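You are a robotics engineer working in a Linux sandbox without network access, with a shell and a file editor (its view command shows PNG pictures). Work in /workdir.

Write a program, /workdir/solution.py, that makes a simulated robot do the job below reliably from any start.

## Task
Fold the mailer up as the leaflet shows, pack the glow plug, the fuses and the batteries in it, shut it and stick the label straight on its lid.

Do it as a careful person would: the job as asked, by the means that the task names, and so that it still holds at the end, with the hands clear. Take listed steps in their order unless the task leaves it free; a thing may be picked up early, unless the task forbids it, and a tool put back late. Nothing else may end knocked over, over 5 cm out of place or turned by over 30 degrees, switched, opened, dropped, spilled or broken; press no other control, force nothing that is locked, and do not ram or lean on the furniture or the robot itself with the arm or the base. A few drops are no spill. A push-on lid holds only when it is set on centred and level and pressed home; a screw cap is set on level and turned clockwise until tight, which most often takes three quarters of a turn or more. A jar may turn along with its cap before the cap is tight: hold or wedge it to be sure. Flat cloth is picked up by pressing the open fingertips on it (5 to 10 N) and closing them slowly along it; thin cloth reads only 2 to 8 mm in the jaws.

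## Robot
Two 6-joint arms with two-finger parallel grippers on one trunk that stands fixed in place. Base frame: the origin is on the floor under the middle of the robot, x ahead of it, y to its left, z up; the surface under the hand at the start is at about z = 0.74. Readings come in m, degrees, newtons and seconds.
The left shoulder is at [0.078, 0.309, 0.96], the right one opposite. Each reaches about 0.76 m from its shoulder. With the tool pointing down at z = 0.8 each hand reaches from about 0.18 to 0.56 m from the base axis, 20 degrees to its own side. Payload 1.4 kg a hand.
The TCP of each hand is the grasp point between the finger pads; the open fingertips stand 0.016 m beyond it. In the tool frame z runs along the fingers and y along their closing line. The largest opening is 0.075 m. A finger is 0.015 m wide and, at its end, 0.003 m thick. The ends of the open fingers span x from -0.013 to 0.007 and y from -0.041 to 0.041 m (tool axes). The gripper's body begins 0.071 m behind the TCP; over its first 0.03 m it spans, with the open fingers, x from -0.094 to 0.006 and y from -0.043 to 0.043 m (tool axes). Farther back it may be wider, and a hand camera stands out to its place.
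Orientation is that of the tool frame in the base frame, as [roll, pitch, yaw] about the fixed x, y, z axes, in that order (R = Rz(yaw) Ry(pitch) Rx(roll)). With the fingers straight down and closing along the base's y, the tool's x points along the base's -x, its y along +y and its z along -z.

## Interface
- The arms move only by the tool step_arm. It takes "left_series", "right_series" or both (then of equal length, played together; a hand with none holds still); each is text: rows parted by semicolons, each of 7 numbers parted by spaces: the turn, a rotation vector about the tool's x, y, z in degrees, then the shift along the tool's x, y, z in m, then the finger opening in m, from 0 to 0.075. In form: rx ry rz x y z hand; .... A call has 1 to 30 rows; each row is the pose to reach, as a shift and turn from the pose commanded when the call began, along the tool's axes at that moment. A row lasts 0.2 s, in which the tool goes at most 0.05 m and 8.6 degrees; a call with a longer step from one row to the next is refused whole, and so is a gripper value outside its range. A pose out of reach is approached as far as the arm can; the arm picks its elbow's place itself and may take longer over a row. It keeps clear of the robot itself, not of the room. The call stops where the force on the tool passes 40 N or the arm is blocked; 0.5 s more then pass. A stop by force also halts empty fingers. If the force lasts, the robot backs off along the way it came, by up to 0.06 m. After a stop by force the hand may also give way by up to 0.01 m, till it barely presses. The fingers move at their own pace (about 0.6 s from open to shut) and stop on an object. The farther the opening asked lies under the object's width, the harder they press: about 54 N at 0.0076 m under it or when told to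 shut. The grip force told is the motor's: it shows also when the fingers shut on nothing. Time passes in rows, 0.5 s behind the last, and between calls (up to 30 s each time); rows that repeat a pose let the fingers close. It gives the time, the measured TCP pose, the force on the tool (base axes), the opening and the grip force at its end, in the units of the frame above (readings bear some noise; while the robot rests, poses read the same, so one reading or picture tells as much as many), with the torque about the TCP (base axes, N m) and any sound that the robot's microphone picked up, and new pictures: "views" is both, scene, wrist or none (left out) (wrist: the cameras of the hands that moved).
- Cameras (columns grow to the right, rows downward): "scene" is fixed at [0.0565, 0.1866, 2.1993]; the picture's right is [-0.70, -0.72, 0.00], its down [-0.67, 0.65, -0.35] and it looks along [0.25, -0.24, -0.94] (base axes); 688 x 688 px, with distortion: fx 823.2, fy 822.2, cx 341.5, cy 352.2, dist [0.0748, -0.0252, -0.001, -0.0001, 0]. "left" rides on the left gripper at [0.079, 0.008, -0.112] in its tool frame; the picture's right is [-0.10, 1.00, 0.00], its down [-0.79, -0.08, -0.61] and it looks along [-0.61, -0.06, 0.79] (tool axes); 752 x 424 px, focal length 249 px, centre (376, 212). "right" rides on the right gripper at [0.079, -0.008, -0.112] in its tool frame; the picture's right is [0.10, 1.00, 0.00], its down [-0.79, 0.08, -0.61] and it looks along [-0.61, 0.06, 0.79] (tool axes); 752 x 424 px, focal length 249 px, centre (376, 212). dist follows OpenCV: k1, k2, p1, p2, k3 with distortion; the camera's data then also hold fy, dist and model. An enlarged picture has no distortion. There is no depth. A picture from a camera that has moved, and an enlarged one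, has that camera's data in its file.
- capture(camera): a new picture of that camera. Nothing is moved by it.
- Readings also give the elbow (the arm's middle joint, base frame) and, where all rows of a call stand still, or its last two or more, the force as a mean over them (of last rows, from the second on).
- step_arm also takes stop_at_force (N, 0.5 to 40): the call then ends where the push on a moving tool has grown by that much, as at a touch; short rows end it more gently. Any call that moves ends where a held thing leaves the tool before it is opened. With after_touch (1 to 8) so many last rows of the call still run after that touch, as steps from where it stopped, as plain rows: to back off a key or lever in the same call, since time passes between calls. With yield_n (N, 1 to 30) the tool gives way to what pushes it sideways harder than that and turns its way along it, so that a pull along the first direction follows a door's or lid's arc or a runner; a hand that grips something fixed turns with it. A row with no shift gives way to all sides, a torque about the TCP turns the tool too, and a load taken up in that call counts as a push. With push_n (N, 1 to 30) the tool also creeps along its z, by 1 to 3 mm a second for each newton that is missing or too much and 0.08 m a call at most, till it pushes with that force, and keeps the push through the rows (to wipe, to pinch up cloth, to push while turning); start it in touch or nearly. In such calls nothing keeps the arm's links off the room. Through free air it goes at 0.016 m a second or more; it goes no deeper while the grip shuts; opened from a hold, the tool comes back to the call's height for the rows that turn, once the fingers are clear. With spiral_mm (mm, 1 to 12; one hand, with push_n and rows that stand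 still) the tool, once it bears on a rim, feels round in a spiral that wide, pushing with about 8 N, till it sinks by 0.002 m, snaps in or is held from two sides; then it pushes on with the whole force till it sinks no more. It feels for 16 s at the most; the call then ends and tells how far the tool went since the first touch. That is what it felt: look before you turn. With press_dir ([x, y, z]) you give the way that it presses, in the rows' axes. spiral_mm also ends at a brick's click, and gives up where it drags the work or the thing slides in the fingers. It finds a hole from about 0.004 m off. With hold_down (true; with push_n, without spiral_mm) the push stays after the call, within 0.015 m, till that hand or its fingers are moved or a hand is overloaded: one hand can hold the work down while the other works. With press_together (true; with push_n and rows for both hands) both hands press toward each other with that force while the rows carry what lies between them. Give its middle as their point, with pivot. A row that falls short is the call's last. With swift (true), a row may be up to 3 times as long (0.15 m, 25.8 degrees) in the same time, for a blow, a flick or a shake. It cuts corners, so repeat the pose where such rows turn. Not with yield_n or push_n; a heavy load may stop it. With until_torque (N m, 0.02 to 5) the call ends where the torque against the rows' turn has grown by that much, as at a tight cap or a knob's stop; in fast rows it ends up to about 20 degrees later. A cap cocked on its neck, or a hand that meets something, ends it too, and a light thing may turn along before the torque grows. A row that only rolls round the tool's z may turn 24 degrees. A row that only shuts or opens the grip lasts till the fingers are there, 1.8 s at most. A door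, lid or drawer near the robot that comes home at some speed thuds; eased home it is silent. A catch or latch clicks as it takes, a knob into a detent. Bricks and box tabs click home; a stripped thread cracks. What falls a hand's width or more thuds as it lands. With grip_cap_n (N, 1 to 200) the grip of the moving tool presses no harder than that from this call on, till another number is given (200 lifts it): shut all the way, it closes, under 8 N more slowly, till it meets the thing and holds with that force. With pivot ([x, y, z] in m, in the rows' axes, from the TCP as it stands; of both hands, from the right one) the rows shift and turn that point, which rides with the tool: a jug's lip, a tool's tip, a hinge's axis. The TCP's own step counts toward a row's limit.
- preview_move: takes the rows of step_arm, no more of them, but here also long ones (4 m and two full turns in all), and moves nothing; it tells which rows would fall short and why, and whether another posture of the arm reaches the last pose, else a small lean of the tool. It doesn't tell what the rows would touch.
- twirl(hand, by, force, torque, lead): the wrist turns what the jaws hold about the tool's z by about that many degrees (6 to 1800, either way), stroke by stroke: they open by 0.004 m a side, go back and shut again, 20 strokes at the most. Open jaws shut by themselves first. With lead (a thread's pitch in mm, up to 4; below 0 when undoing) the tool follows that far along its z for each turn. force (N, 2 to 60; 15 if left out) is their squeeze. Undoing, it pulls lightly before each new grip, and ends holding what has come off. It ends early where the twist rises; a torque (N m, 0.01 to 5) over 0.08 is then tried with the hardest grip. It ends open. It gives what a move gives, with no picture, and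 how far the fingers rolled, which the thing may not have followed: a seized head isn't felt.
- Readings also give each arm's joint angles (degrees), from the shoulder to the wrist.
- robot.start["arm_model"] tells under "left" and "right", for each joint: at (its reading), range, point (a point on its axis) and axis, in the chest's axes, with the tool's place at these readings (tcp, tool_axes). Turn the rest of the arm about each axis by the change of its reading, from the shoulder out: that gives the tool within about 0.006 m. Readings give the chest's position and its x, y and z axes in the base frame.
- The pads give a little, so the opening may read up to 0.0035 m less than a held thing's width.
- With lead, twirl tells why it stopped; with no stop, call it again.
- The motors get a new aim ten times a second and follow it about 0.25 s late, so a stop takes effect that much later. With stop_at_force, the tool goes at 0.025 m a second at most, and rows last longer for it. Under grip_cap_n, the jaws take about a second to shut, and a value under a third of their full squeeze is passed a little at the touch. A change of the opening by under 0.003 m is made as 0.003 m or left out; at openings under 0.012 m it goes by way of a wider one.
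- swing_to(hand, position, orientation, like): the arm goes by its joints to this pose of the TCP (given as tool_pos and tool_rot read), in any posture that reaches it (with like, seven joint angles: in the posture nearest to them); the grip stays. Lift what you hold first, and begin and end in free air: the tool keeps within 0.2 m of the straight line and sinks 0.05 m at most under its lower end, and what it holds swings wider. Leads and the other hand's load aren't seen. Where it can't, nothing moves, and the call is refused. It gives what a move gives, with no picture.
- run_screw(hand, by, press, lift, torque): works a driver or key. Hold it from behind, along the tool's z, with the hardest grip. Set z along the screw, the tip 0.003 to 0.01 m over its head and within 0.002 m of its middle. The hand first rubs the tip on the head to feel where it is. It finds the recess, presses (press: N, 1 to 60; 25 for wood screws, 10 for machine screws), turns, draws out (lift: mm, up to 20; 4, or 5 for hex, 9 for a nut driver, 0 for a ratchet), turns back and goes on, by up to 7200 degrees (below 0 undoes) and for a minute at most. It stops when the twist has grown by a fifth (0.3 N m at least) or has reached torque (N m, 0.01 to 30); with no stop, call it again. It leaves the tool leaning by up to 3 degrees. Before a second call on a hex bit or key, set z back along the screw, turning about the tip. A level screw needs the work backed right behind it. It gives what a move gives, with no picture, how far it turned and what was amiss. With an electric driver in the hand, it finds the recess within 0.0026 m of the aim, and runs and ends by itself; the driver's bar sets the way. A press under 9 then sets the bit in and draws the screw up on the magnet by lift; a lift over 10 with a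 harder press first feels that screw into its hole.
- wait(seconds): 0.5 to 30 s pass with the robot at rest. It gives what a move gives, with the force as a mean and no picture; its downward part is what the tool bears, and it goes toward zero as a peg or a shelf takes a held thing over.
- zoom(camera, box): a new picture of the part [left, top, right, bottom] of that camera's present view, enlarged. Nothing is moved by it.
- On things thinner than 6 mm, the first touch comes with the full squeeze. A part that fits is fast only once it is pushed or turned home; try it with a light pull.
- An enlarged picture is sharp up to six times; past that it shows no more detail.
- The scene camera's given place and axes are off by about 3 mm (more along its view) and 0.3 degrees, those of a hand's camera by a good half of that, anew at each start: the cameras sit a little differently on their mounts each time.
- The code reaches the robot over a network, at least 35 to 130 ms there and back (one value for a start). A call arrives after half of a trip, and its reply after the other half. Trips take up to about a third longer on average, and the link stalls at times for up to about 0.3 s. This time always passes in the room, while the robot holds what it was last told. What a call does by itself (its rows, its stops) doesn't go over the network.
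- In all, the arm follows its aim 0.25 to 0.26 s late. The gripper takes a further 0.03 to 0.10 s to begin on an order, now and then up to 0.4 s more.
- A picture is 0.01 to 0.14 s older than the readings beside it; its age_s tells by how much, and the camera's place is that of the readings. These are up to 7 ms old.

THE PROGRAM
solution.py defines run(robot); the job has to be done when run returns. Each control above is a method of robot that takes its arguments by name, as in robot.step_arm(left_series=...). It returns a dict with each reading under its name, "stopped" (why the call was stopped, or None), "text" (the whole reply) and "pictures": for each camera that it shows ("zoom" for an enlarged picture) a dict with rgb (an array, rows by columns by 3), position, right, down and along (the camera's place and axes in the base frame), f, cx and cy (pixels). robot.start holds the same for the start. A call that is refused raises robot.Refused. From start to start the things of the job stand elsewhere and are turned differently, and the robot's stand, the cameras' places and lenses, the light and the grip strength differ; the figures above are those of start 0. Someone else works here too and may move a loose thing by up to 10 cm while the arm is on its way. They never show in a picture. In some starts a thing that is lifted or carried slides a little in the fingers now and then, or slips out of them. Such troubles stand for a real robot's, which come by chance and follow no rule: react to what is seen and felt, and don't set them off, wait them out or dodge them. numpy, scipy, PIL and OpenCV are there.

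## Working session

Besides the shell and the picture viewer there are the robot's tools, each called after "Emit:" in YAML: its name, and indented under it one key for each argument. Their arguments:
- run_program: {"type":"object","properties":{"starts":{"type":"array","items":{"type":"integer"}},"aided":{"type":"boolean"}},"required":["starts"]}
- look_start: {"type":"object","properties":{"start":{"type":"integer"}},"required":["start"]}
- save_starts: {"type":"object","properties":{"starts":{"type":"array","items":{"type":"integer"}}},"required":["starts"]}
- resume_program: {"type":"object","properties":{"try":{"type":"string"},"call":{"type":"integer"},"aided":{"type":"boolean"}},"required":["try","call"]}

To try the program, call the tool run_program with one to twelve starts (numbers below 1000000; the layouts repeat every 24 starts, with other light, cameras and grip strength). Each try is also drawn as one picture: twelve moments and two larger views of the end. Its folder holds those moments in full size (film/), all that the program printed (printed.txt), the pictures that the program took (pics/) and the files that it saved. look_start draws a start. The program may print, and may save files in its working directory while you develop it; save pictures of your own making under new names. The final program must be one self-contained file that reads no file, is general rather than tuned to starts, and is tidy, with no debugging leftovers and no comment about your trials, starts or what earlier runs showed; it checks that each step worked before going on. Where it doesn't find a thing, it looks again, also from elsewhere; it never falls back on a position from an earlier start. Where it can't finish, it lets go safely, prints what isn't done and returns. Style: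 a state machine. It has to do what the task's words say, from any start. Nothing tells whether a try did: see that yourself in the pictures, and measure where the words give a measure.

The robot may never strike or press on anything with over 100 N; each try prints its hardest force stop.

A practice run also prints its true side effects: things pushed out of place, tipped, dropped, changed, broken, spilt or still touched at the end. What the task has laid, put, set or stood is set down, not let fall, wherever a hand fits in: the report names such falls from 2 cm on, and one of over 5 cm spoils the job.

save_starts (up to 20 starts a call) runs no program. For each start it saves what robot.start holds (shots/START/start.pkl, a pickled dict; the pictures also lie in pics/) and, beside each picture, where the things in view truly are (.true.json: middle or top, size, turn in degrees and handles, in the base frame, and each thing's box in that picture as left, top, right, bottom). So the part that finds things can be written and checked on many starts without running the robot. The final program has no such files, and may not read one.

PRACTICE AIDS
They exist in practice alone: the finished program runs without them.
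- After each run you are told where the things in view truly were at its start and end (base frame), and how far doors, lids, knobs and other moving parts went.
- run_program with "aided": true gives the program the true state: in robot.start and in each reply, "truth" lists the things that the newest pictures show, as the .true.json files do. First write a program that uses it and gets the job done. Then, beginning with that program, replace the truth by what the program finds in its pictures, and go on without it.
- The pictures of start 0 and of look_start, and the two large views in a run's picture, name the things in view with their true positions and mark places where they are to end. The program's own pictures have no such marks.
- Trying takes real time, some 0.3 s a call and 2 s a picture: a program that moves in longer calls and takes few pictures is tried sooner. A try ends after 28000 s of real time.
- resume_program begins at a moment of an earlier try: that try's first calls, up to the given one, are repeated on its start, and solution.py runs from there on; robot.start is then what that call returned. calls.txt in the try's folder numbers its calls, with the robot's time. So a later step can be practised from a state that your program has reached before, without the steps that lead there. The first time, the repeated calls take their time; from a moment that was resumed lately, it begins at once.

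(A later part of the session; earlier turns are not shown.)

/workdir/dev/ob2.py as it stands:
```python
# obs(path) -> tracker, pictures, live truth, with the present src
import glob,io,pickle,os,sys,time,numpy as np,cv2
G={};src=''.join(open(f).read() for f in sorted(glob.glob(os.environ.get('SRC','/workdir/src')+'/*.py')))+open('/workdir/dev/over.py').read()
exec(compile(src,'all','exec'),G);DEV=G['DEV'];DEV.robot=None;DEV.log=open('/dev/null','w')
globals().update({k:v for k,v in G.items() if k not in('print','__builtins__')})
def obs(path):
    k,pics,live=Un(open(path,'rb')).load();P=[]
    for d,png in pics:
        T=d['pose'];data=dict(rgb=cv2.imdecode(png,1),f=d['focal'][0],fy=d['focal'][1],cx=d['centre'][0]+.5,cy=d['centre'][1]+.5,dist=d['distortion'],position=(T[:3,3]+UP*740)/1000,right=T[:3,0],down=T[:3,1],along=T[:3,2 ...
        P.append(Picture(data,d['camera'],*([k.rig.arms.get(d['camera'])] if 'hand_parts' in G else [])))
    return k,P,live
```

```bash
cd /workdir && cat src/45_goods.py src/35_things.py
```

```text
# ---------------------------------------------------------------- handling the cartons and the label

GENTLE = 12     # the grip on a carton
OVERVIEW = pose([0, -25, 95], attitude(180, (180, 12), (-90, 16)))
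LABEL_POINTS = np.array([(x, 0, z) for x in (-35, 0, 35) for z in (35, 65)])      # on the label in the fingers
PLACES_TO_SEARCH = [(470, 300), (290, 230), (290, 470), (480, 500), (660, 380), (620, 140)]      # on a hand's own side


def peeling(style):
    """The hand's poses and openings, in the label's frame, stage by stage.

    It looks at the label twice, gets one finger under its free end, lifts that, shuts on it and peels it off.
    """
    def lower_finger_at(tip, opening):
        return pose(tip + across * opening / 2, R), opening

    camera, lean, tilt = style
    R = attitude(camera, (0, lean), (-90, tilt))
    down, across = np.array([0, sin(tilt), -cos(tilt)]), np.array([0, cos(tilt), sin(tilt)])
    grasp, under = np.array([0, -28, 1]), [0, -42, 0] + 17 * down
    return [[(pose(grasp + UP * up - R[:, 2] * back, R), 54)] for back, up in ((40, 42), (28, 9))] + [
        [lower_finger_at(under - 11 * across, 54)],
        [lower_finger_at(under, 54)] + [lower_finger_at(grasp, opening) for opening in (54, 44, 34, 24, 14)],
        [(pose(grasp + v, R), 0) for v in ([0, 0, 0], [0, 0, 15], [0, -8, 35], [0, -30, 62], [0, -42, 100])]]


def laying(style):
    """The poses that lay the label on the lid, far end first. It bends askew over fingertips that lean."""
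    camera, lean, _ = style
    return [flat_pose(0, 0, lean * abs(lean) / 400)
            @ pose([0, 44 - 67 * cos(slope), LID + 1 + 67 * sin(slope)], attitude(camera, (0, lean), (-90, tilt)))
            for slope, tilt in ((49, 45), (35, 48), (20, 50), (4, 52))]


def on_label(x, y):
    return standing(attitude(180, (180, 50)), x, y, LID)


BESIDE_LABEL = standing(leaning(25, 30, 1), 70, 0, LID)


class Packer(Worker):
    """Handles the cartons, with the left hand, and the label, with the right one. Their poses are in the base frame."""

    def __init__(self, robot):
        super().__init__(robot)
        self.load = None        # the carton in the left hand, and the pose in which it was taken

    def spot(self, thing, picture):
        """Notes where a picture just taken shows a thing, and tells whether it does."""
        C = self.mailer.camera(picture)
        T = thing.sight(picture, C)
        LOG('  spot', thing.name, picture.camera, None if T is None else (T[:3, 3], round(bearing(T[:3, 0]))))
        if T is None or not (180 < T[0, 3] < 850 and abs(T[1, 3]) < 680) or picture.camera != 'scene' and gap(C, T)[0] > 600:
            return False
        thing.T = T @ flat_pose(0, 0, 180) if thing is not self.label and thing.T is not None and T[:3, 0] @ thing.T[:3, 0] < 0 else T
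        return True

    def viewpoint(self, arm, place):
        """A free pose from which a hand's camera has this place in the middle of its view, or None."""
        home = bearing(arm.points[0] - place)
        for lean, camera in product((0, 15, 30, 45), (0, 50, -50)):
            R = attitude(home + camera, (home, lean))
            T = pose(place - R[:, 2] * 180, R)
            if arm.posture(T) is not None and self.clearance(arm, [T]) > 25:
                return T
        return None

    def find(self, *things):
        """Seeks things from where the cameras are, then over where they were last seen, then all over the table."""
        for camera in ('scene',) + HANDS if things else ():
            picture = self.rig.picture(camera)
            things = [thing for thing in things if not self.spot(thing, picture)]
            if not things:
                return
        for thing in things:
            arm = self.right if thing is self.label else self.left
            places = [] if thing.T is None else [thing.T[:3, 3]]
            for place in places + [np.array([x, y * arm.side, thing.height]) for x, y in PLACES_TO_SEARCH]:
                if (T := self.viewpoint(arm, place)) is not None:
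                    self.go((arm, T), height=120)
                    if any(self.spot(thing, self.rig.picture(camera)) for camera in (arm.name, 'scene')):
                        break
            else:
                raise Trouble('the %s cannot be found' % thing.name)

    def close_in(self, arm, thing, T, opening, height=100):
        """Takes a hand to a pose near a thing and looks at it from there. Tells whether it lies where it was thought to."""
        before = thing.T
        self.go((arm, T), height=height)
        self.rig.play(Path(arm).grip(opening).dwell(3 if opening else 1))
        if not self.spot(thing, self.rig.picture(arm.name)):
            self.rig.play(self.up(arm, height))
            self.find(thing)
            return False
        return gap(before, thing.T)[0] < 35 and gap(before, thing.T)[1] < 15

    def dragging(self, carton, way):
        """The poses in which shut fingers can drag a carton along a way, or None."""
        arm = self.left
        home = bearing(arm.points[0] - way[0][:3, 3])
        for lean in (15, 0, 30, 42, 54):
            for camera in (0, 50, -50, 95, -95):
                R = attitude(home + camera, (home, lean))
                poses = [standing(R, *T[:2, 3], carton.size[2]) for T in way]
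                keys = [raised(poses[0], 80), *poses[::3], poses[-1], raised(poses[-1], 80)]
                if (all(arm.posture(T) is not None and shelf_distance(arm.body(T)) > 30 for T in keys)
                        and self.clearance(arm, keys, UPPER_POINTS, carton) > 14):
                    return poses
        return None

    def drag(self, carton, poses):
        """Slides a carton over the table with a fingertip that passes these poses."""
        arm, before = self.left, carton.T
        if not self.close_in(arm, carton, raised(poses[0], 75), 0):
            return
        poses = [shifted(T, (carton.T - before)[:3, 3] * [1, 1, 0]) for T in poses]
        self.land((arm, poses))
        start = arm.true_pose()
        self.haul((arm, poses), down=DRAG)
        carton.T = shifted(carton.T, (arm.true_pose() - start)[:3, 3] * [1, 1, 0])
        LOG('dragged', carton.T[:3, 3], arm.true_pose()[2, 3])
        self.lift_off(arm)
        if not self.spot(carton, self.rig.picture(arm.name)):
            self.find(carton)

    def carton_grasp(self, carton, T):
        """The best grasp, in its own frame, on a carton that has this pose; or None if there is none."""
        arm, found = self.left, []
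        fingers = np.vstack([finger_points(carton.size[1] + 22)[::3], HAND_POINTS])
        for lean in carton.leans:
            for camera in (0, 180):
                G = standing(attitude(camera, (camera, lean)), 0, 0, 4 - carton.height)
                poses = [shifted(T @ G, UP * z) for z in (0, 40, 90)]
                if all(arm.posture(step) is not None for step in poses):
                    found.append((min(self.clearance(arm, poses, fingers, carton), 14), -len(found), G))
        return max(found)[2] if found and max(found)[0] > 6 else None

    def pick(self, carton, G):
        arm, width = self.left, carton.size[1]
        if not self.close_in(arm, carton, shifted(carton.T @ G, UP * 70), width + 24):
            return
        T = carton.T @ G
        for z in (22, 0):
            self.rig.play(Path(arm).to(shifted(T, UP * z), rows=3))
            self.rig.settle(arm, shifted(T, UP * z), 2)
        self.rig.play(Path(arm).grip(0).dwell(6), grip_cap_n=GENTLE)
        LOG('gripped', carton.name, arm.width, apply(inv(carton.T), arm.true_pose()[:3, 3]))
        if abs(arm.width - width + 1) > 5:
            raise Trouble('the %s was missed' % carton.name)
        arm.shape = np.vstack([HAND_POINTS, apply(inv(G), carton.corners)])
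        self.load, carton.T = (carton, T), None

    def unload(self, T):
        """Lowers the carton in the hand the last of the way to a pose, and opens the fingers."""
        arm, (carton, _) = self.left, self.load
        self.rig.play(Path(arm).to(T, step=8).by(NO_FORCE, force=-UP * 1.5).dwell(), loaded=True)
        REP('set', arm)
        self.rig.play(Path(arm).to(arm.true_pose()).grip(carton.size[1] + 7).dwell(2))
        self.load, arm.shape = None, HAND_POINTS

    def put_back(self):
        """Sets the carton in the hand down where it was taken, or where there is room near there."""
        arm = self.left
        places = [shifted(self.load[1], [x, y, 0]) for y in (0, 60, 120) for x in (0, -60, 60) if y + self.load[1][1, 3] < 530]
        places = [T for T in places if all(arm.posture(shifted(T, UP * z)) is not None for z in (0, 40))]
        T = max(places or [self.load[1]], key=lambda T: min(20, self.clearance(arm, [T, shifted(T, UP * 40)])))
        self.go((arm, shifted(T, UP * 40)), loaded=True)
        self.unload(T)
        self.rig.play(self.up(arm, 90))

    def set_in(self):
        """Sets the carton in the hand down at its place in the mailer."""
        arm, (carton, _) = self.left, self.load
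        upper = np.vstack([finger_points(carton.size[1] + 6)[400:], UPPER_POINTS])

        def over(T, z):
            return shifted(T, [0, -max(0, z - 26) / 3, z])

        berths = [shifted(T, UP * (CARD + 1 - (arm.shape @ T[2, :3]).min())) for T in carton.berths()]
        T = max(berths, key=lambda T: min(7, self.clearance(arm, [self.at(over(T, z)) for z in range(0, 81, 10)], upper)))
        self.approach(90, (arm, over(T, 80)), loaded=True)
        for z in (62, 26):
            self.rig.play(Path(arm).to(self.at(over(T, z)), step=12), loaded=True)
            self.rig.settle(arm, self.at(over(T, z)), 2.5, 2)
        self.unload(self.at(T))
        self.rig.play(Path(arm).to(self.at(over(T, 26)), step=13).to(self.at(over(T, 85))))

    def inspect(self):
        """Looks into the mailer, notes which cartons are in it, and tells the pose of the front one if it shows well."""
        self.approach(0, (self.left, OVERVIEW))
        picture = self.rig.picture('left')
        C = inv(self.mailer.M) @ self.mailer.camera(picture)
        for carton in self.cartons:
            carton.packed = carton.shows_inside(picture, C)
        T = self.cartons[0].sight(picture, pose(-UP * CARD) @ C)
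        LOG('inside', [carton.packed for carton in self.cartons], None if T is None else (T[:3, 3], bearing(T[:3, 0])))
        return T

    def nudge(self, T):
        """Pushes the carton that has this pose in the mailer towards the front wall."""
        arm, x, y = self.left, np.clip(T[0, 3], -15, 15), min(T[1, 3] + 21, 22)
        behind = standing(attitude(180, (180, 12), (-90, np.interp(y, [0, 18], [20, 28]))), x, y, CARD + 4)
        pushed = standing(attitude(180, (180, 12), (-90, 13)), x, -15, CARD + 4)
        self.rig.play(Path(arm).to(self.at(shifted(behind, [0, -14, 70]))).to(self.at(shifted(behind, UP * 28)), step=14))
        self.rig.settle(arm, self.at(shifted(behind, UP * 28)), 2)
        self.rig.play(Path(arm).to(self.at(behind), step=8).dwell().to(self.at(pushed), step=6))
        self.rig.settle(arm, self.at(pushed), 3, 2)
        REP('pushed', arm)
        self.rig.play(Path(arm).by(self.way([0, 7, 0])).by(UP * 25).to(self.at(OVERVIEW)))

    def peel(self, style):
        """Takes the label by its free end and peels it off the feeder. Tells whether it has come off."""
        def through(stage, step):
            path = Path(arm)
            for T, opening in stage:
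                path.grip(opening).to(label.T @ T, step=step)
            return path

        arm, label = self.right, self.label
        far, near, astride, taking, lifting = peeling(style)
        if not self.close_in(arm, label, label.T @ far[0][0], far[0][1], 150):
            return False
        self.rig.play(through(near, 12))
        self.spot(label, self.rig.picture(arm.name))
        self.rig.play(through(astride, 12))
        self.rig.settle(arm, label.T @ astride[0][0], 2)
        LOG(dev_snap('astride'))
        self.rig.play(through(taking, 5), grip_cap_n=200)
        LOG(dev_snap('taken'))
        self.rig.play(through(lifting[:1], 4).dwell(3))
        LOG(dev_snap('shut'))
        self.rig.play(through(lifting[1:], 8))
        LOG('peeled', arm.width, dev_snap('peeled'))
        picture = self.rig.picture(arm.name)
        if Label(on_feeder=False).sight(picture, self.mailer.camera(picture)) is not None:
            return False
        arm.shape = np.vstack([HAND_POINTS, LABEL_POINTS])
        return True

    def lay(self, style):
        """Lays the label in the fingers on the lid, and lets it go while the other hand holds it down."""
        arm, holder, poses = self.right, self.left, laying(style)
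        self.rig.play(self.up(arm, 160))
        self.approach(0, (arm, shifted(poses[0], UP * 45)), (holder, shifted(on_label(-100, 45), UP * 60)))
        self.rig.play(Path(arm).to(self.at(shifted(poses[0], UP * 8)), rows=3))
        self.rig.settle(arm, self.at(shifted(poses[0], UP * 8)))
        for T in poses:
            self.rig.play(Path(arm).to(self.at(T), step=6))
        REP('laid', arm)
        self.rig.play(Path(holder).to(self.at(shifted(on_label(-8, 36), UP * 25))))
        self.hold(holder, on_label(-8, 36), 6)
        across = arm.true_pose()[:3, 1]
        path = Path(arm).grip(16).by(8 * across * np.sign(across[2]), rows=2).dwell(2)
        self.rig.play(path.by(self.way([0, -30, 0]), step=6).by(self.way([30, -20, 40])))
        arm.shape = HAND_POINTS

    def smooth(self):
        """Strokes the label down from end to end, while the other hand holds the mailer."""
        arm, holder = self.left, self.right
        self.rig.play(self.up(arm, 85))
        self.approach(85, (arm, on_label(3, 35)), (holder, BESIDE_LABEL))
        self.hold(holder, BESIDE_LABEL, 16)
        self.hold(arm, on_label(3, 35), 7)
        self.rig.play(Path(arm).to(self.at(on_label(3, -36)), self.way([0, -0.5, -7]), step=10).dwell())
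        REP('wiped', arm)
        self.withdraw(120, arm, holder)

    def label_on_lid(self):
        """The label's pose in the mailer's frame as the cameras show it on the lid, or None."""
        for camera in HANDS + ('scene',):
            picture = self.rig.picture(camera)
            T = Label(LID, on_feeder=False).sight(picture, inv(self.mailer.M) @ self.mailer.camera(picture))
            LOG('  on lid', camera, None if T is None else (T[:3, 3], bearing(T[:3, 0])))
            if T is not None and np.linalg.norm(T[:2, 3]) < 90:
                return T
        return None


# ---------------------------------------------------------------- the cartons and the label

class Thing:
    """A block of known size and colour that lies level. T is the pose of its middle, or None while it is not found."""

    def __init__(self, name, size, height, tint=None):
        self.name, self.size, self.height, self.tint = name, np.array(size, float), height, tint
        self.corners = np.array([(x, y, z) for x in (-1, 1) for y in (-1, 1) for z in (-1, 1)]) * self.size / 2
        self.T = None

    def mask(self, picture):
        """The pixels that have its colour, and the white print among them."""
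        table = (picture.light > 4.2) & (picture.warmth < picture.card_warmth)
        tint = picture.log[..., ::2] - picture.log[..., 1:2]
        tint = tint - np.median(tint[table], 0)
        share = tint @ unit(self.tint)
        share = share * (share > 0.9 * np.linalg.norm(tint, axis=2)) / np.linalg.norm(self.tint)
        core = cv2.morphologyEx((share > 0.45).astype(np.uint8), cv2.MORPH_OPEN, np.ones((2, 2), np.uint8))
        near = cv2.dilate(core, cv2.getStructuringElement(cv2.MORPH_ELLIPSE, (23, 23))) > 0
        bright = picture.light > np.median(picture.light[table]) + 0.28
        return (core > 0) | near & (bright | (share > 0.3) & (picture.light > np.median(picture.light[table]) - 0.1))

    def plausible(self, picture, C, T):
        return True

    def distance(self, X, T=None):
        """How far points lie from it, or would if it had this pose."""
        return np.linalg.norm(np.maximum(abs(apply(inv(self.T if T is None else T), X)) - self.size / 2, 0), axis=-1)

    def outline(self, picture, C, T):
        U = picture.pixels(apply(T, self.corners), C)
        return U[cv2.convexHull(U.astype(np.float32), returnPoints=False).ravel()]

    def blobs(self, picture, C):
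        """For each patch of about the right size: its place, its rim and the pixels to a millimetre there."""
        mask = cv2.morphologyEx(self.mask(picture).astype(np.uint8), cv2.MORPH_CLOSE, np.ones((7, 7), np.uint8))
        for rim in cv2.findContours(mask, cv2.RETR_EXTERNAL, cv2.CHAIN_APPROX_NONE)[0]:
            ray = C[:3, :3] @ np.r_[(rim[:, 0].mean(0) - picture.centre) / picture.focal, 1]
            depth = (self.height - C[2, 3]) / min(ray[2], -1e-3)
            if len(rim) > 20 and 0 < depth < 2500:
                T = pose(C[:3, 3] + depth * ray)
                if 0.3 < cv2.contourArea(rim) / cv2.contourArea(self.outline(picture, C, T).astype(np.float32)) < 2.5:
                    yield T[:3, 3], rim[:, 0].astype(float), picture.focal[0] / depth

    def sight(self, picture, C):
        """Its pose in a picture taken from the camera pose C, or None."""
        found = []
        for place, rim, scale in self.blobs(picture, C):
            tolerance = 1 + scale

            def placed(x):
                return pose(place + x[:3], turn(UP * x[3]))

            def misses(x):
                return (outside(self.outline(picture, C, placed(x)), rim) + 0.5) / tolerance

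            for yaw in range(0, 360, 60):
                x = np.array([0, 0, 0, yaw], float)
                for width in (8, 8, 4, 4, 2, 2, 1, 1, 1):
                    J, r = slope(misses, x), misses(x)
                    weighted = J.T / (1 + (r / width) ** 2) ** 2
                    x -= np.linalg.solve(weighted @ J + np.diag([0.01, 0.01, 0.3, 0.01]), weighted @ r + [0, 0, 0.3 * x[2], 0])
                T = placed(x)
                outline = self.outline(picture, C, T)
                marks = np.vstack([np.linspace(a, b, 2 + int(np.linalg.norm(b - a)))
                                   for a, b in zip(outline, np.roll(outline, -1, 0))])
                share = (cKDTree(rim).query(marks)[0] < tolerance + 0.5).mean()
                if share > 0.7 and abs(x[2]) < 0.06 * abs(C[2, 3] - self.height) + 5 and self.plausible(picture, C, T):
                    found.append((share, T))
        self.share = max([f[0] for f in found], default=0)
        return max(found, key=lambda entry: entry[0])[1] if found else None


class Label(Thing):
    """The label. On its feeder, its y points from its free end into the feeder."""

    def __init__(self, height=75, on_feeder=True):
        super().__init__('label', (62, 84, 0.2), height)
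        self.on_feeder = on_feeder

    def distance(self, X, T=None):
        """How far points lie from the feeder, with the label on it."""
        return np.linalg.norm(np.maximum(abs(apply(inv(self.T), X) - [0, 30, -37]) - [61, 72, 38], 0), axis=-1)

    def mask(self, picture):
        return picture.light > np.percentile(picture.light, 99.8) - 0.3

    def plausible(self, picture, C, T):
        """It lies as it did; or the dark feeder lies round its far end, and the lighter table beyond its free end."""
        if not self.on_feeder:
            return True
        if self.T is not None and gap(self.T, T)[0] < 35:
            return gap(self.T, T)[1] < 90
        spots = np.array([(x, y, 0) for x in (-42, -20, 0, 20, 42) for y in (10, 30, 55, 80) if y > 50 or abs(x) > 40])
        far, near = (picture.sample(picture.light, picture.pixels(apply(T, spots * way), C)) for way in (1, -1))
        dark, warmth = np.percentile(far, 75), picture.sample(picture.warmth, picture.pixels(apply(T, spots), C))
        return np.median(warmth) < picture.card_warmth and dark < np.percentile(picture.light, 99.8) - 0.9 and dark < np.percentile(near, 90) - 0.2


class Carton(Thing):
    """One of the goods. It is set down at x in the mailer: along the front wall, or behind that and across."""

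    def __init__(self, name, size, tint, x, in_front):
        super().__init__(name, size, size[2] / 2, tint)
        self.x, self.in_front, self.packed = x, in_front, False
        self.leans = (12, 25, 0) if in_front else (40, 30, 22)

    def rim(self):
        """Points round it, where it lies."""
        corners = apply(self.T, self.corners[[0, 2, 6, 4, 0]] * [1, 1, 0])
        return np.vstack([np.linspace(a, b, 8) for a, b in zip(corners, corners[1:])])

    def shows_inside(self, picture, C):
        """Tells whether a camera above the mailer, with this pose in the mailer's frame, sees it between the walls."""
        solid = cv2.morphologyEx(self.mask(picture).astype(np.uint8), cv2.MORPH_OPEN, np.ones((3, 3), np.uint8))
        rays = np.c_[(np.argwhere(solid)[:, ::-1] - picture.centre) / picture.focal, np.ones(solid.sum())] @ C[:3, :3].T
        depth = (2 * self.height - C[2, 3]) / np.minimum(rays[:, 2], -1e-3)
        inside = outside(OUTLINE['base'], C[:3, 3] + depth[:, None] * rays) < -4
        return ((depth[inside] / picture.focal[0]) ** 2).sum() > 0.16 * self.size[0] * self.size[1]

    def berths(self):
        """The hand's poses in which it can be set down, leaning away from the lid."""
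        if self.in_front:
            return [pose([self.x, y, 0], attitude(180, (180, 12), (-90, roll))) for y, roll in ((-5, 13), (1, 18), (7, 23))]
        return [pose([self.x, y, 0], attitude(-90, (-90, lean))) for y, lean in ((16, 41), (12, 40), (8, 38))]


def goods():
    return [Carton('glow plug', (100, 22, 19), (-0.72, -0.47), 0, True),
            Carton('fuses', (60, 40, 16), (1.08, -0.04), -28, False),
            Carton('batteries', (50, 36, 16), (-0.5, 0.58), 29, False)]
```

```bash
cd /workdir && cat dev/v.sh dev/ov.sh; dev/ov.sh 112 126 | cut -c1-150 | tail -60
```

```text
#!/bin/bash
# v.sh RUN START from to [grep-v pattern]
f=/workdir/runs/$(printf %03d $((10#$1)))_start$2/log.txt
awk -v a=$3 -v b=$4 '$1>=a && $1<=b' $f | grep -v "spot \|PRINT Not\| site \|${5:-xxxx}" | sed -E 's/array\(//g; s/\]\)/]/g; s/ +/ /g; s/\[ /[/g; s/ \]/]/g; s/([0-9])\.[0-9]?([] ,])/\1\2/g' | cut -c1-${W:-200}
#!/bin/bash
# state overview: dev/ov.sh RUN START...
r=$1; shift
for s in "$@"; do echo; echo "== $s"; grep -E "TROUBLE|PRINT Stopped|^ *[0-9.]+ -- " runs/$(printf %03d $r)_start$s/log.txt | awk '{ if ($2=="--") { if ($3!=last) {if (n>1) printf "x%d", n; printf " %d:%s", $1, $3; n=1} else n++; last=$3 } else {if (n>1) printf "x%d", n; n=0; last=""; print "\n   ", substr($0,1,170)} } END {if (n>1) printf "x%d", n}'; done; echo

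== 126
 8:survey 15:lay_plan 36:move_cartonx2 79:move_mailerx2 145:raise_wallsx2 224:move_mailerx2 295:raise_walls 325:move_mailer 363:raise_wallsx4 508:move
    1433.3 PRINT Stopped: moving the cartons: it does not succeed
```

```bash
cd /workdir && dev/ov.sh 112 126; grep -n "glow\|drag" runs/112_start126/log.txt | sed -E 's/array\(//g; s/\]\)/]/g; s/ +/ /g; s/([0-9])\.[0-9]?([] ,])/\1\2/g' | cut -c1-140 | head -70
```

```text
== 126
 8:survey 15:lay_plan 36:move_cartonx2 79:move_mailerx2 145:raise_wallsx2 224:move_mailerx2 295:raise_walls 325:move_mailer 363:raise_wallsx4 508:move_mailer 538:fold_earsx4 667:move_mailer 698:roll_sidesx6 963:move_mailer 973:pack 1007:move_cartonx22
    1433.3 PRINT Stopped: moving the cartons: it does not succeed

3: 0 spot glow plug scene ([541 , 467, 9], 22)
16: 15 drag batteries [415 398] [431 500] [541, 175]
20: 32 dragged [430 508 6 ] 17.0
23: 36 drag fuses [517 374] [519 522] [730]
28: 53 dragged [517 534 7] 18.9
275:973 spot glow plug scene ([555, 559, 9], -25)
279:973 drag glow plug [555 559] [541 434] [154]
280:983 spot glow plug left ([542, 563, 6], -25)
284:996 dragged [528 432 6] 9.5
285:1000 spot glow plug left None
286:1000 spot glow plug scene None
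287:1000 spot glow plug left None
288:1000 spot glow plug right None
289:1007 spot glow plug left None
290:1007 spot glow plug scene ([547, 540, 9], -23)
292:1007 drag glow plug [547 540] [541 434] [132]
293:1014 spot glow plug left None
294:1018 spot glow plug scene None
295:1018 spot glow plug left None
296:1018 spot glow plug right None
297:1022 spot glow plug left None
298:1022 spot glow plug scene None
299:1026 spot glow plug left None
300:1026 spot glow plug scene ([547, 540, 9], 153)
302:1026 drag glow plug [547 540] [541 434] [132]
303:1035 spot glow plug left None
304:1038 spot glow plug scene None
305:1038 spot glow plug left None
306:1038 spot glow plug right None
307:1044 spot glow plug left None
308:1044 spot glow plug scene None
309:1048 spot glow plug left None
310:1048 spot glow plug scene ([547 , 540 , 9], 153)
312:1048 drag glow plug [547 540] [541 434] [132]
313:1056 spot glow plug left None
314:1059 spot glow plug scene None
315:1059 spot glow plug left None
316:1059 spot glow plug right None
317:1065 spot glow plug left None
318:1065 spot glow plug scene None
319:1069 spot glow plug left None
320:1069 spot glow plug scene ([547, 540, 9], 153)
322:1069 drag glow plug [547 540] [541 434] [132]
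323:1077 spot glow plug left None
324:1080 spot glow plug scene None
325:1080 spot glow plug left None
326:1080 spot glow plug right None
327:1086 spot glow plug left None
328:1086 spot glow plug scene None
329:1089 spot glow plug left None
330:1089 spot glow plug scene ([547 , 540, 9], 153)
332:1089 drag glow plug [547 540] [541 434] [132]
333:1097 spot glow plug left None
334:1100 spot glow plug scene None
335:1100 spot glow plug left None
336:1100 spot glow plug right None
337:1106 spot glow plug left None
338:1106 spot glow plug scene None
339:1110 spot glow plug left None
340:1110 spot glow plug scene ([547 , 540 , 9], 153)
342:1110 drag glow plug [547 540] [541 434] [132]
343:1117 spot glow plug left None
344:1121 spot glow plug scene None
345:1121 spot glow plug left None
346:1121 spot glow plug right None
347:1126 spot glow plug left None
348:1126 spot glow plug scene None
349:1130 spot glow plug left None
350:1130 spot glow plug scene ([546, 540 , 9], 153)
352:1130 drag glow plug [546 540 ] [541 434] [132]
```

```bash
cd /workdir && ls runs/112_start126/ | grep -v state_ ; ls runs/112_start126/pics | wc -l; cat dev/sheet.py; sed -n 1,32p runs/112_start126/log.txt | cut -c1-170; grep -n "capture" runs/112_start126/calls.txt | awk '$3>970 || $2>970' | head -20
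```

```text
calls.txt
film
film.png
fit
log.txt
obs
pics
printed.txt
solution.py
752
import sys,glob,os
from PIL import Image,ImageDraw
# usage: sheet.py run pattern cols width [indices...]
run=sys.argv[1]
if run=='last': run=sorted(glob.glob('/workdir/runs/*'),key=lambda p:int(os.path.basename(p).split('_')[0]))[-1]
else: run=glob.glob('/workdir/runs/%s_*%s'%(run.split('@')[0].zfill(3),''.join('start'+x for x in run.split('@')[1:])))[0]
f=sorted(glob.glob(run+'/'+sys.argv[2]));f=[x for x in f if x.endswith(('png','jpg')) and not os.path.basename(x).startswith('000')]
if len(sys.argv)>5: f=eval('f[%s]'%sys.argv[5]) if ':' in sys.argv[5] else [f[int(i)] for i in sys.argv[5:]]
cols=int(sys.argv[3]);w=int(sys.argv[4]);ims=[Image.open(x).convert('RGB') for x in f]
ims=[i.resize((w,int(i.size[1]*w/i.size[0])),Image.LANCZOS) for i in ims]
rows=[ims[i:i+cols] for i in range(0,len(ims),cols)];H=[max(i.size[1] for i in r) for r in rows]
o=Image.new('RGB',(cols*w,sum(H)));k=0
for j,r in enumerate(rows):
    for i,im in enumerate(r):
        ImageDraw.Draw(im).text((3,3),os.path.basename(f[k])[:-4],fill='yellow');k+=1;o.paste(im,(i*w,sum(H[:j])))
o.save('/workdir/dev/a.png');print(run,len(f))
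  0.0   see1 s ok 541/18 d1,-0,1
  0.0   see2 lr ok 777/24 d-7,0,0
  0.0   spot glow plug scene (array([541. , 467.4,   9.6]), 22)
  0.0   spot fuses scene (array([517.6, 374.4,   7.8]), 67)
  0.0   spot batteries scene (array([415.5, 398.5,   8.4]), -17)
  0.0   spot label scene None
  8.9   see3 lr ok 589/44 d-2,-1,0
  8.9 -- survey > lay_plan | @416,132,-82 @420,133,-82 t0 c9
  8.9   spot label scene None
  8.9   spot label left (array([ 394.5, -268.7,   76.9]), -102)
  8.9   spot label right (array([ 392.7, -261.4,   76.8]), -102)
 15.0 site [405. 120.] 0.0 [('fl', 42, 32), ('fr', 42, 32), ('ba', 131, 32), ('fr', 139, 32)]
 15.0 site [420.  60.] -90.0 [('RB', 150, 30), ('RF', 150, 38), ('LB', 150, 29), ('LF', 150, 38)]
 15.0 site [400. 200.] -90.0 [('Rou', 17, 55), ('Lou', 17, 78), ('Rou', 70, 76), ('Rou', 250, 49), ('Lou', 70, 44), ('Lou', 250, 53)]
 15.0 -- lay_plan | @416,132,-82 @420,133,-82 t0 c15
 15.0 drag batteries [415.5 398.5] [431. 500.] [541, 175]
 23.8   spot batteries left (array([410.7, 402.6,   6. ]), -17)
 29.5 landed (array([-6.2, -1.6, -1.9]), array([-0.9, -0.6, 12.7]))
 32.5 hauling lag [3] l [-370.2   58.9   17. ] aim [-367.5   60.8   17.6] F [ 4.3 -4.3 10.4] |  @420,133,-82 t0
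 32.5 dragged [430.1 508.    6. ] 17.0
 36.6   spot batteries left (array([430.5, 504.7,   6.7]), 160)
 36.6 -- move_carton | @416,132,-82 @420,133,-82 t0 c31
 36.6 drag fuses [517.6 374.4] [519. 522.] [730]
 42.6   spot fuses left (array([511.9, 379.4,   7.9]), 67)
 47.0 landed (array([-4.1, -0. , -1.7]), array([ 0.7,  0.7, 11.7]))
 50.8 hauling lag [11] l [-389.5  149.7   17.9] aim [-378.4  150.3   17.6] F [ 4.8 -4.6  8.5] |  @420,133,-82 t0
 52.1 hauling lag [9] l [-387.6  151.1   18.6] aim [-367.2  151.    17.6] F [-1.2  4.1  8.8] |  @420,133,-82 t0
 53.3 dragged [517.9 534.2   7.9] 18.9
 57.4   spot fuses left (array([516.5, 537.7,  10.9]), 65)
 57.4 -- move_carton | @416,132,-82 @420,133,-82 t0 c47
 57.4 move [416.  131.7] -82.2 -> [405. 120.] 0.0
 57.4 tracks ('left', array([-100.,  180.]), array([580.7, 255.3]), array([454.6, 309.2]), 9, 175, 22) ('right', array([112., -84.]), array([348. ,   9.3]), array([475.6,
7:7 9.0 s capture
8:8 9.1 s capture
10:10 10.9 s capture
11:11 11.1 s capture
12:12 11.3 s capture
21:21 23.9 s capture
30:30 36.6 s capture
36:36 42.7 s capture
46:46 57.5 s capture
50:50 65.0 s capture
51:51 65.1 s capture
60:60 79.8 s capture
61:61 79.9 s capture
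65:65 87.7 s capture
66:66 87.8 s capture
79:79 106.0 s capture
80:80 106.1 s capture
87:87 114.6 s capture
88:88 114.8 s capture
102:102 138.7 s capture
```

```bash
cd /workdir && ls runs/112_start126/pics | head -30 | tr '\n' ' '; ls runs/112_start126/pics | tail -230 | grep png | head -40 | tr '\n' ' '; grep -n "9[78][0-9]\.[0-9] s\|99[0-9]\.[0-9] s\|100[0-9]\.[0-9] s" runs/112_start126/calls.txt | cut -c1-60 | tr '\n' ';'; grep -c capture runs/112_start126/calls.txt
```

```text
000_left.json 000_left.png 000_right.json 000_right.png 000_scene.json 000_scene.png 008_left.json 008_left.png 009_right.json 009_right.png 010_zoom.json 010_zoom.png 012_scene.json 012_scene.png 013_left.json 013_left.png 014_right.json 014_right.png 017_zoom.json 017_zoom.png 025_left.json 025_left.png 036_left.json 036_left.png 037_zoom.json 037_zoom.png 043_left.json 043_left.png 056_left.json 056_left.png 722_scene.png 723_zoom.png 729_left.png 741_left.png 742_scene.png 743_left.png 744_right.png 748_left.png 749_scene.png 750_zoom.png 755_left.png 759_scene.png 760_left.png 761_right.png 764_left.png 765_scene.png 768_left.png 769_scene.png 770_zoom.png 776_left.png 780_scene.png 781_left.png 782_right.png 786_left.png 787_scene.png 790_left.png 791_scene.png 792_zoom.png 798_left.png 802_scene.png 803_left.png 804_right.png 808_left.png 809_scene.png 812_left.png 813_scene.png 814_zoom.png 819_left.png 823_scene.png 824_left.png 662:662 971.2 s step_arm;663:663 972.3 s wait;664:664 973.4 s wait;665:665 973.5 s capture;666:666 973.9 s zoom;667:667 979.4 s step_arm;668:668 980.5 s wait;669:669 981.6 s wait;670:670 982.4 s step_arm;671:671 983.5 s wait;672:672 983.6 s capture;673:673 985.1 s step_arm;674:674 986.2 s wait;675:675 987.0 s step_arm;676:676 988.1 s wait;677:677 990.0 s step_arm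;678:678 993.6 s step_arm;679:679 994.9 s step_arm;680:680 996.1 s step_arm;681:681 998.2 s step_arm;682:682 999.3 s wait;683:683 1000.4 s wait;684:684 1000.5 s capture;685:685 1000.7 s capture;686:686 1000.9 s capture;687:687 1001.0 s capture;688:688 1005.7 s step_arm;689:689 1006.8 s wait;690:690 1007.9 s wait;691:691 1007.9 s capture;692:692 1008.1 s capture;693:693 1008.3 s zoom;321
```

```bash
cd /workdir && python3 - <<'E'
from PIL import Image
d='runs/112_start126/pics/'
ims=[Image.open(d+n).convert('RGB') for n in ('000_scene.png','722_scene.png','729_left.png','741_left.png','748_left.png','755_left.png')]
o=Image.new('RGB',(1500,1130))
o.paste(ims[0].crop((0,0,500,420)).resize((600,504)),(0,0));o.paste(ims[1].crop((0,0,500,420)).resize((600,504)),(600,0))
for i,im in enumerate(ims[2:]): o.paste(im.resize((560,313)),((i%2)*560,504+(i//2)*313))
o.crop((0,0,1200,1130)).save('dev/a.png')
E
```

```text
(no output)
```

View /workdir/dev/a.png

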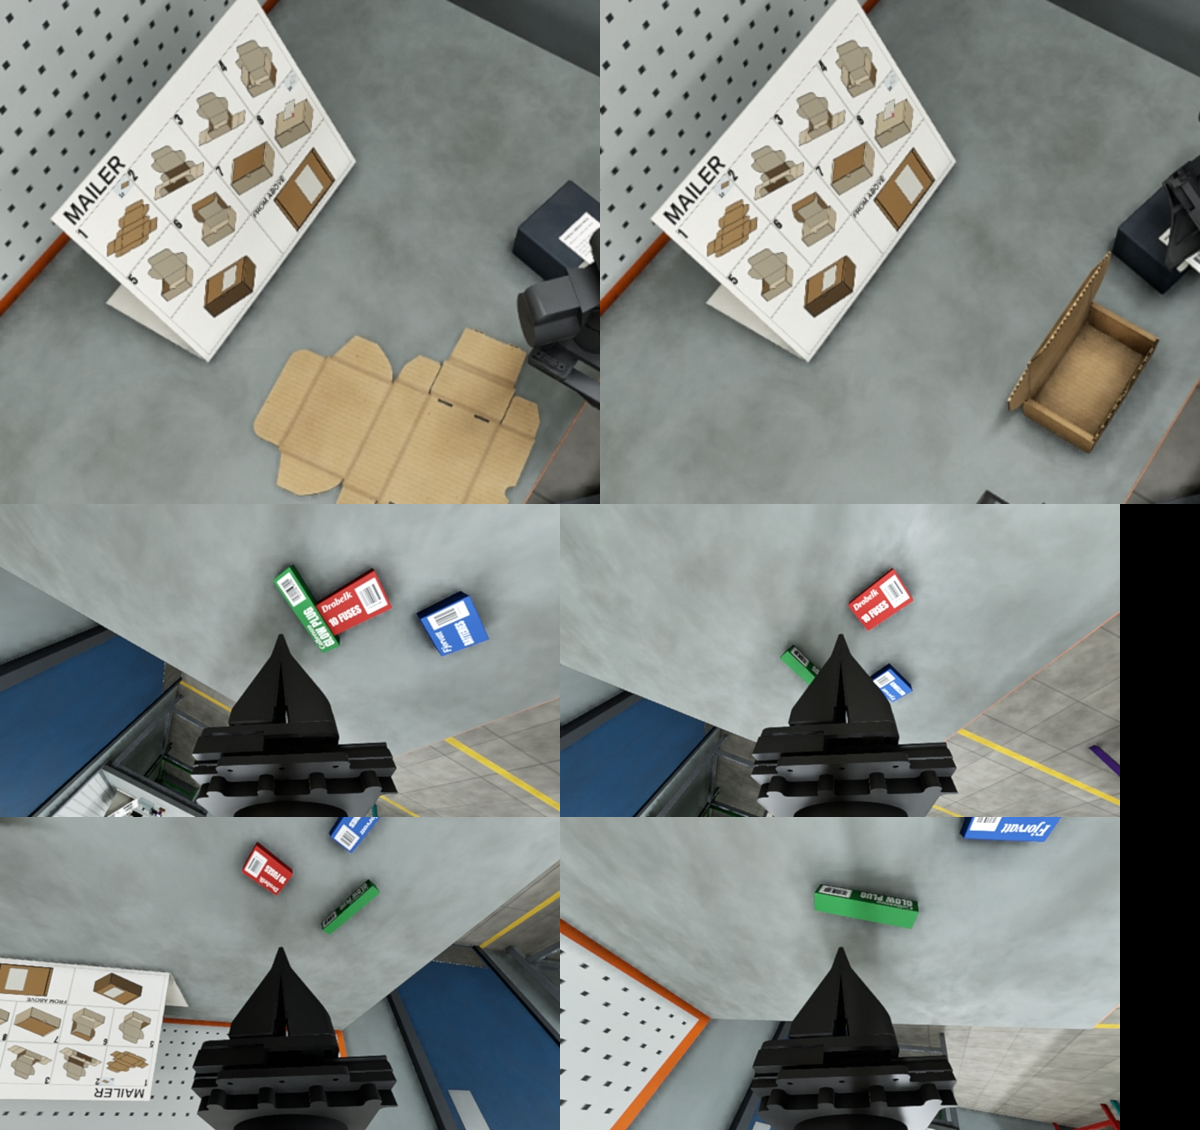

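```bash
cd /workdir && cat dev/pic.py dev/ld.py; dev/ov.sh 112 122; W=190 dev/v.sh 112 122 1085 1330 "see[0-9]* .* ok" | head -90
```

```text
# pic(path.png) -> Picture (camera pose as read), with the present src
import sys,json,builtins; sys.path.insert(0,'/workdir/dev')
from ob2 import *
import ob2
def pic(path):
    d=json.load(open(path[:-4]+'.json')); d['rgb']=cv2.imread(path)[...,::-1]
    cam=path[:-4].split('_')[-1]
    return Picture(d,cam,None)
# load(run,start,name) -> G, worker
import glob,io,pickle,numpy as np,os
def load(run,start,name):
    G={};src=''.join(open(f).read() for f in sorted(glob.glob('/workdir/src/*.py')))+open('/workdir/dev/over.py').read()
    exec(compile(src,'all','exec'),G);G['DEV'].robot=None;G['DEV'].log=__import__('sys').stdout
    f=glob.glob('/workdir/runs/%03d_start%d/state_*_%s.pkl'%(run,start,name))[0]
    w=G['Un'](open(f,'rb')).load()[1];G['DEV'].worker=w
    return G,w

== 122
 7:survey 16:lay_plan 44:move_cartonx5 185:move_mailerx9 510:raise_wallsx4 654:move_mailer 688:fold_earsx4 815:roll_sidesx6 1072:move_mailer 1103:pack
    1107.8 TROUBLE set_carton_in Trouble('stopped in row 10 (left hand): the held thing left the tool; the commanded pose is now the measured one') 
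 1107:set_carton_in 1123:recover 1133:check_packing 1166:pack 1187:set_carton_in 1208:check_packingx2 1237:pack 1261:set_carton_in 1268:check_packing 1289:pack 1313:set_carton_in 1320:check_packing 1373:fold_wingsx7
    1674.7 PRINT Stopped: bending the right wing to 168 degrees: it does not succeed

1103 gripped glow plug 21 [-1 0 -3]
1103 -- pack > pack | Rto=88(80) Rin=92(99) Lto=88(81) @421,-8,-90 @421,4,-89 t0 c739
1107 STOPPED stopped in row 10 (left hand): the held thing left the tool; the commanded pose is now the measured one
1107 TROUBLE set_carton_in Trouble('stopped in row 10 (left hand): the held thing left the tool; the commanded pose is now the measured one') 
1107 -- set_carton_in > recover | Rto=88(80) Rin=92(99) Lto=88(81) @421,-8,-90 @421,4,-89 t0 c741
1119 RESYNC left 1 [0 -0 1]
1121 RESYNC right 1 [-1 -2 -0]
1123 -- recover > check_packing | Rto=88(80) Rin=92(99) Lto=88(81) Lin=92(99) @424,-7,-90 @421,4,-89 t0 c756
1133 inside [np.False_, np.False_, np.False_] None
1133 -- check_packing | Rto=88(80) Rin=92(99) Lto=88(81) Lin=92(99) @425,-8,-90 @421,4,-89 t0 c762
1166 gripped glow plug 21 [-2 0 -4]
1166 -- pack > pack | Rto=88(80) Rin=92(99) Lto=88(81) Lin=92(99) @425,-8,-90 @421,4,-89 t0 c785
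1184 set l [0 4 26] aim [0 1 24] F [0 1 3] w 21 | fr=90 ba=89 Rou=90 Rto=80 Rin=99 LF=90 Lou=90 Lto=81 Lin=99 @421,4,-89 t0
1187 -- set_carton_in > check_packing | Rto=88(80) Rin=92(99) Lto=88(81) Lin=92(99) @425,-8,-90 @421,4,-89 t0 c800
1190 inside [np.True_, np.False_, np.False_] ([7, 11, 1], np.float64(4.259645454604209))
1206 pushed l [12 -6 17] aim [7 -15 8] F [-2 -1 4] | fr=90 ba=89 RF=90 RB=90 Rou=90 Rto=80 Rin=99 Lto=81 Lin=99 @418,3,-89 t0
1208 -- check_packing > check_packing | Rto=88(80) Rin=92(99) Lto=88(81) Lin=92(99) @425,-8,-90 @416,4,-89 t0 c819
1210 inside [np.True_, np.False_, np.False_] None
1210 -- check_packing | Rto=88(80) Lto=88(81) Lin=92(99) @421,-7,-90 @416,4,-89 t0 c825
1237 gripped fuses 38 [-0 -1 -1]
1237 -- pack > pack | Rto=88(80) Rin=92(99) Lto=88(81) Lin=92(99) @421,-7,-90 @416,4,-89 t0 c843
1258 set l [-29 21 23] aim [-28 16 12] F [-1 -1 10] w 38 | fr=90 ba=89 Rto=80 LF=90 Lou=90 Lto=81 Lin=99 @417,3,-88 t0
1261 -- set_carton_in > check_packing | Lto=88(81) Lin=92(99) @420,-7,-90 @417,3,-88 t0 c861
1268 inside [np.True_, np.True_, np.False_] None
1268 -- check_packing | Rto=88(80) Lto=88(81) Lin=92(99) @420,-8,-90 @417,3,-88 t0 c868
1289 gripped batteries 35 [1 0 0]
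1289 -- pack > pack | Rto=88(80) Rin=92(99) Lto=88(81) Lin=92(99) @420,-8,-90 @417,3,-88 t0 c882
1310 set l [26 14 11] aim [29 16 12] F [-0 -1 5] w 35 | fr=90 ba=89 RF=90 Rou=90 Rto=80 Rin=99 Lou=90 Lin=99 @417,3,-88 t0
1313 -- set_carton_in > check_packing | Rto=88(80) Rin=92(99) Lto=88(81) @419,-8,-90 @417,3,-88 t0 c899
1320 inside [np.True_, np.True_, np.True_] ([9, -21, 9], np.float64(3.595193710863731))
1320 -- check_packing | Rto=88(80) Rin=92(99) Lto=88(81) Lin=92(99) @419,-8,-90 @417,3,-88 t0 c906
```

```bash
cd /workdir && W=230 dev/v.sh 112 122 1320 1500 "xxxx" | head -70; cat runs/112_start122/printed.txt | tail -8 | cut -c1-300; ls runs/112_start122/fit | tail -40 | tr '\n' ' '
```

```text
1320 see73 lr ok 303/30 d0,0,-0 Rto=88(80) Rin=92(99) Lto=88(81) Lin=92(99)
1320 inside [np.True_, np.True_, np.True_] ([9, -21, 9], np.float64(3.595193710863731))
1320 -- check_packing | Rto=88(80) Rin=92(99) Lto=88(81) Lin=92(99) @419,-8,-90 @417,3,-88 t0 c906
1330 see74 lr ok 502/58 d-0,2,0 Rto=88(80) Lto=88(81) Lin=92(99)
1337 pinched l [-37 -55 32] aim [-40 -56 32] F [-2 -1 0] w 2 | fr=90 ba=89 Rto=80 Rin=99 LF=90 Lou=90 Lto=81 Lin=99 @421,3,-88 t0
1343 see75 lr ok 268/46 d0,1,0 Lto=88(81) Lin=92(99)
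1346 touch right wing [-1 -3 -5] F [0 6 -0]
1348 stroke 46/45 off 7 push 1 out 0 r [108 40 124] aim [112 37 119] F [0 5 -1] | fr=91 RB=90 Rou=90 Rto=80 Rwi=13 LF=90 LB=90 Lou=90 Lto=81 Lin=99 @421,3,-88 t2
1350 stroke 68/75 off 7 push 1 out 0 r [100 31 125] aim [97 25 119] F [3 4 -1] | fr=91 RB=90 Rou=90 Rto=80 Rwi=29 LF=90 LB=90 Lou=90 Lto=81 Lin=99 @421,3,-88 t1
1351 stroke 84/100 off 12 push 2 out 0 r [89 34 124] aim [80 22 120] F [5 5 -0] | fr=91 RB=90 Rto=80 Rin=99 Rwi=46 LF=90 LB=90 Lou=90 Lto=81 Lin=99 @421,3,-88 t1
1352 stroke 126/125 off 19 push 4 out 2 r [77 46 125] aim [63 33 122] F [10 -0 2] | fr=91 li=12 RB=90 Rto=80 Rwi=60 LF=90 LB=90 Lou=90 Lto=81 Lin=99 @424,8,-85 t1
1352 !card -1 row 3 r:right wing 4
1354 stroke 193/168 off 20 push 5 out 5 r [60 78 129] aim [47 61 119] F [8 -2 1] | fr=90 li=3 RB=90 Rto=80 Rwi=78 LF=90 LB=90 Lou=90 Lto=81 Lin=99 @430,16,-81 t0
1357 dwell r [60 78 129] aim [47 61 119] F [8 -1 1] | fr=90 li=3 RB=90 Rto=80 Rwi=78 LF=90 LB=90 Lou=90 Lto=81 Lin=99 @430,16,-81 t0
1357 !card -1 row 0 r:right wing 9
1365 see76 lr ok 397/45 d5,4,3 li=2(2) fl=33() Rto=88(80) Rwi=41(43) Lto=88(81) Lin=92(99)
1373 see77 lr ok 800/71 d6,-0,1 fl=28() Rto=88(80) Rin=92(99) Rwi=43(43) Lto=88(81) Lin=92(99)
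1373 -- fold_wings | li=4 Rto=88(80) Rin=92(99) Rwi=43(43) Lto=88(81) Lin=92(99) @430,-1,-85 @427,13,-84 t0 c942
1384 see78 lr ok 539/64 d0,2,0 Rto=88(80) Lto=88(81) Lin=92(99)
1390 pinched l [-37 -56 33] aim [-40 -56 32] F [-2 -1 0] w 2 | fr=90 ba=91 RF=90 Rin=99 LF=90 Lou=90 Lto=81 Lin=99 @429,14,-84 t0
1395 see79 lr ok 318/37 d-3,1,-1 Rto=88(80) Lto=88(81) Lin=92(99)
1399 touch right wing [-1 -3 -1] F [0 4 -1]
1400 stroke 89/75 off 18 push 1 out 0 r [90 -0 110] aim [97 18 115] F [0 3 -1] | fr=90 RB=90 Rou=90 Rto=80 Rin=99 Rwi=43 LF=90 Lou=90 Lto=81 Lin=99 @429,13,-84 t0
1401 stroke 101/100 off 2 push 0 out -1 r [79 14 117] aim [80 16 116] F [0 2 -1] | fr=90 RB=90 Rou=90 Rto=80 Rin=99 Rwi=41 LF=90 Lou=90 Lto=81 Lin=99 @429,13,-84 t0
1403 stroke 123/125 off 4 push 0 out -1 r [67 27 121] aim [63 26 119] F [0 -2 2] | fr=90 Rou=90 Rto=80 Rin=99 Rwi=35 LF=90 Lou=90 Lto=81 Lin=99 @429,13,-84 t0
1403 !card -0 row 2 r:right wing 4
1404 stroke 170/168 off 6 push 1 out -0 r [50 57 124] aim [47 54 119] F [1 -3 3] | fr=90 li=-4 fl=28 Rto=80 Rwi=24 LF=90 LB=90 Lou=90 Lto=81 Lin=99 @429,13,-84 t0
1408 dwell r [50 58 123] aim [47 54 119] F [1 -3 2] | fr=90 li=-4 fl=28 Rto=80 Rwi=24 LF=90 LB=90 Lou=90 Lto=81 Lin=99 @429,13,-84 t0
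1408 !card -0 row 0 r:right wing 9
1416 see80 lr ok 368/52 d3,-1,0 li=-2() fl=30() Rto=88(80) Rwi=32(34) Lto=88(81) Lin=92(99)
1423 see81 lr ok 742/77 d2,-1,0 Rto=88(80) Rin=92(99) Lto=88(81) Lin=92(99)
1423 -- fold_wings | li=-1 Rto=88(80) Rin=92(99) Rwi=34(34) Lto=88(81) Lin=92(99) @432,-0,-86 @429,13,-84 t0 c975
1432 see82 lr ok 517/52 d-1,2,0 Rto=88(80) Lto=88(81) Lin=92(99)
1438 pinched l [-37 -56 31] aim [-40 -56 32] F [-1 -2 0] w 2 | fr=90 ba=89 RF=90 Rin=99 LF=90 Lou=90 Lto=81 Lin=99 @430,13,-84 t0
1444 see83 lr ok 260/38 d-1,-0,0 Rto=88(80) Lto=88(81) Lin=92(99)
1448 touch right wing [-3 -5 -2] F [1 3 -1]
1449 stroke 90/75 off 18 push 1 out 0 r [89 4 112] aim [97 24 119] F [0 1 -0] | fr=90 RB=90 Rou=90 Rto=80 Rin=99 Rwi=43 LF=90 Lou=90 Lto=81 Lin=99 @430,13,-84 t0
1451 stroke 101/100 off 4 push 0 out -1 r [80 18 117] aim [80 21 119] F [0 2 -1] | fr=90 RB=90 Rou=90 Rto=80 Rin=99 Rwi=37 LF=90 Lou=90 Lto=81 Lin=99 @430,13,-84 t0
1452 stroke 126/125 off 4 push 0 out -1 r [64 33 125] aim [63 32 121] F [1 -3 1] | fr=90 fl=28 Rto=80 Rwi=32 LF=90 LB=90 Lou=90 Lto=81 Lin=99 @430,13,-84 t0
1452 !card 1 row 3 r:right wing 4
1454 stroke 165/168 off 3 push 0 out -1 r [49 60 121] aim [47 60 119] F [2 -4 1] | fr=90 li=-6 fl=28 Rto=80 Rwi=22 LF=90 LB=90 Lou=90 Lto=81 Lin=99 @430,13,-84 t0
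1454 !card 1 row 0 r:right wing 1
1454 stroke 167/168 off 3 push 0 out -0 r [49 61 121] aim [47 60 119] F [1 -4 2] | fr=90 li=-6 fl=28 Rto=80 Rwi=23 LF=90 LB=90 Lou=90 Lto=81 Lin=99 @430,13,-84 t0
1458 dwell r [49 61 121] aim [47 60 119] F [1 -4 0] | fr=90 li=-6 fl=28 Rto=80 Rwi=23 LF=90 LB=90 Lou=90 Lto=81 Lin=99 @430,13,-84 t0
1458 !card -1 row 0 r:right wing 9
1466 see84 lr ok 359/45 d1,-1,-0 fl=31() Rto=88(80) Rwi=31(34) Lto=88(81) Lin=92(99)
1473 see85 lr ok 746/77 d2,-0,0 Rto=88(80) Rin=92(99) Rwi=34(34) Lto=88(81) Lin=92(99)
1473 -- fold_wings | Rto=88(80) Rin=92(99) Lto=88(81) Lin=92(99) @434,-0,-86 @430,13,-84 t0 c1009
1481 see86 lr ok 516/67 d-0,1,0 Rto=88(80) Lto=88(81) Lin=92(99)
1488 pinched l [-39 -58 33] aim [-40 -56 32] F [-3 -3 0] w 2 | fr=90 ba=89 RF=90 Rin=99 LF=90 Lou=90 Lto=81 Lin=99 @430,13,-84 t0
1494 see87 lr ok 256/44 d-2,0,0 Lto=88(81) Lin=92(99)
1497 touch right wing [-4 -5 -3] F [0 4 -0]
1499 stroke 91/75 off 18 push 1 out 0 r [88 6 113] aim [97 25 119] F [0 2 -1] | fr=90 RB=90 Rou=90 Rto=80 Rin=99 Rwi=43 LF=90 Lou=90 Lto=81 Lin=99 @430,13,-84 t0
062.jpg 063.jpg 064.jpg 065.jpg 066.jpg 067.jpg 068.jpg 069.jpg 070.jpg 071.jpg 072.jpg 073.jpg 074.jpg 075.jpg 076.jpg 077.jpg 078.jpg 079.jpg 080.jpg 081.jpg 082.jpg 083.jpg 084.jpg 085.jpg 086.jpg 087.jpg 088.jpg 089.jpg 090.jpg 091.jpg 092.jpg 093.jpg 094.jpg 095.jpg 096.jpg 097.jpg 098.jpg 099.jpg 100.jpg 101.jpg 
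```

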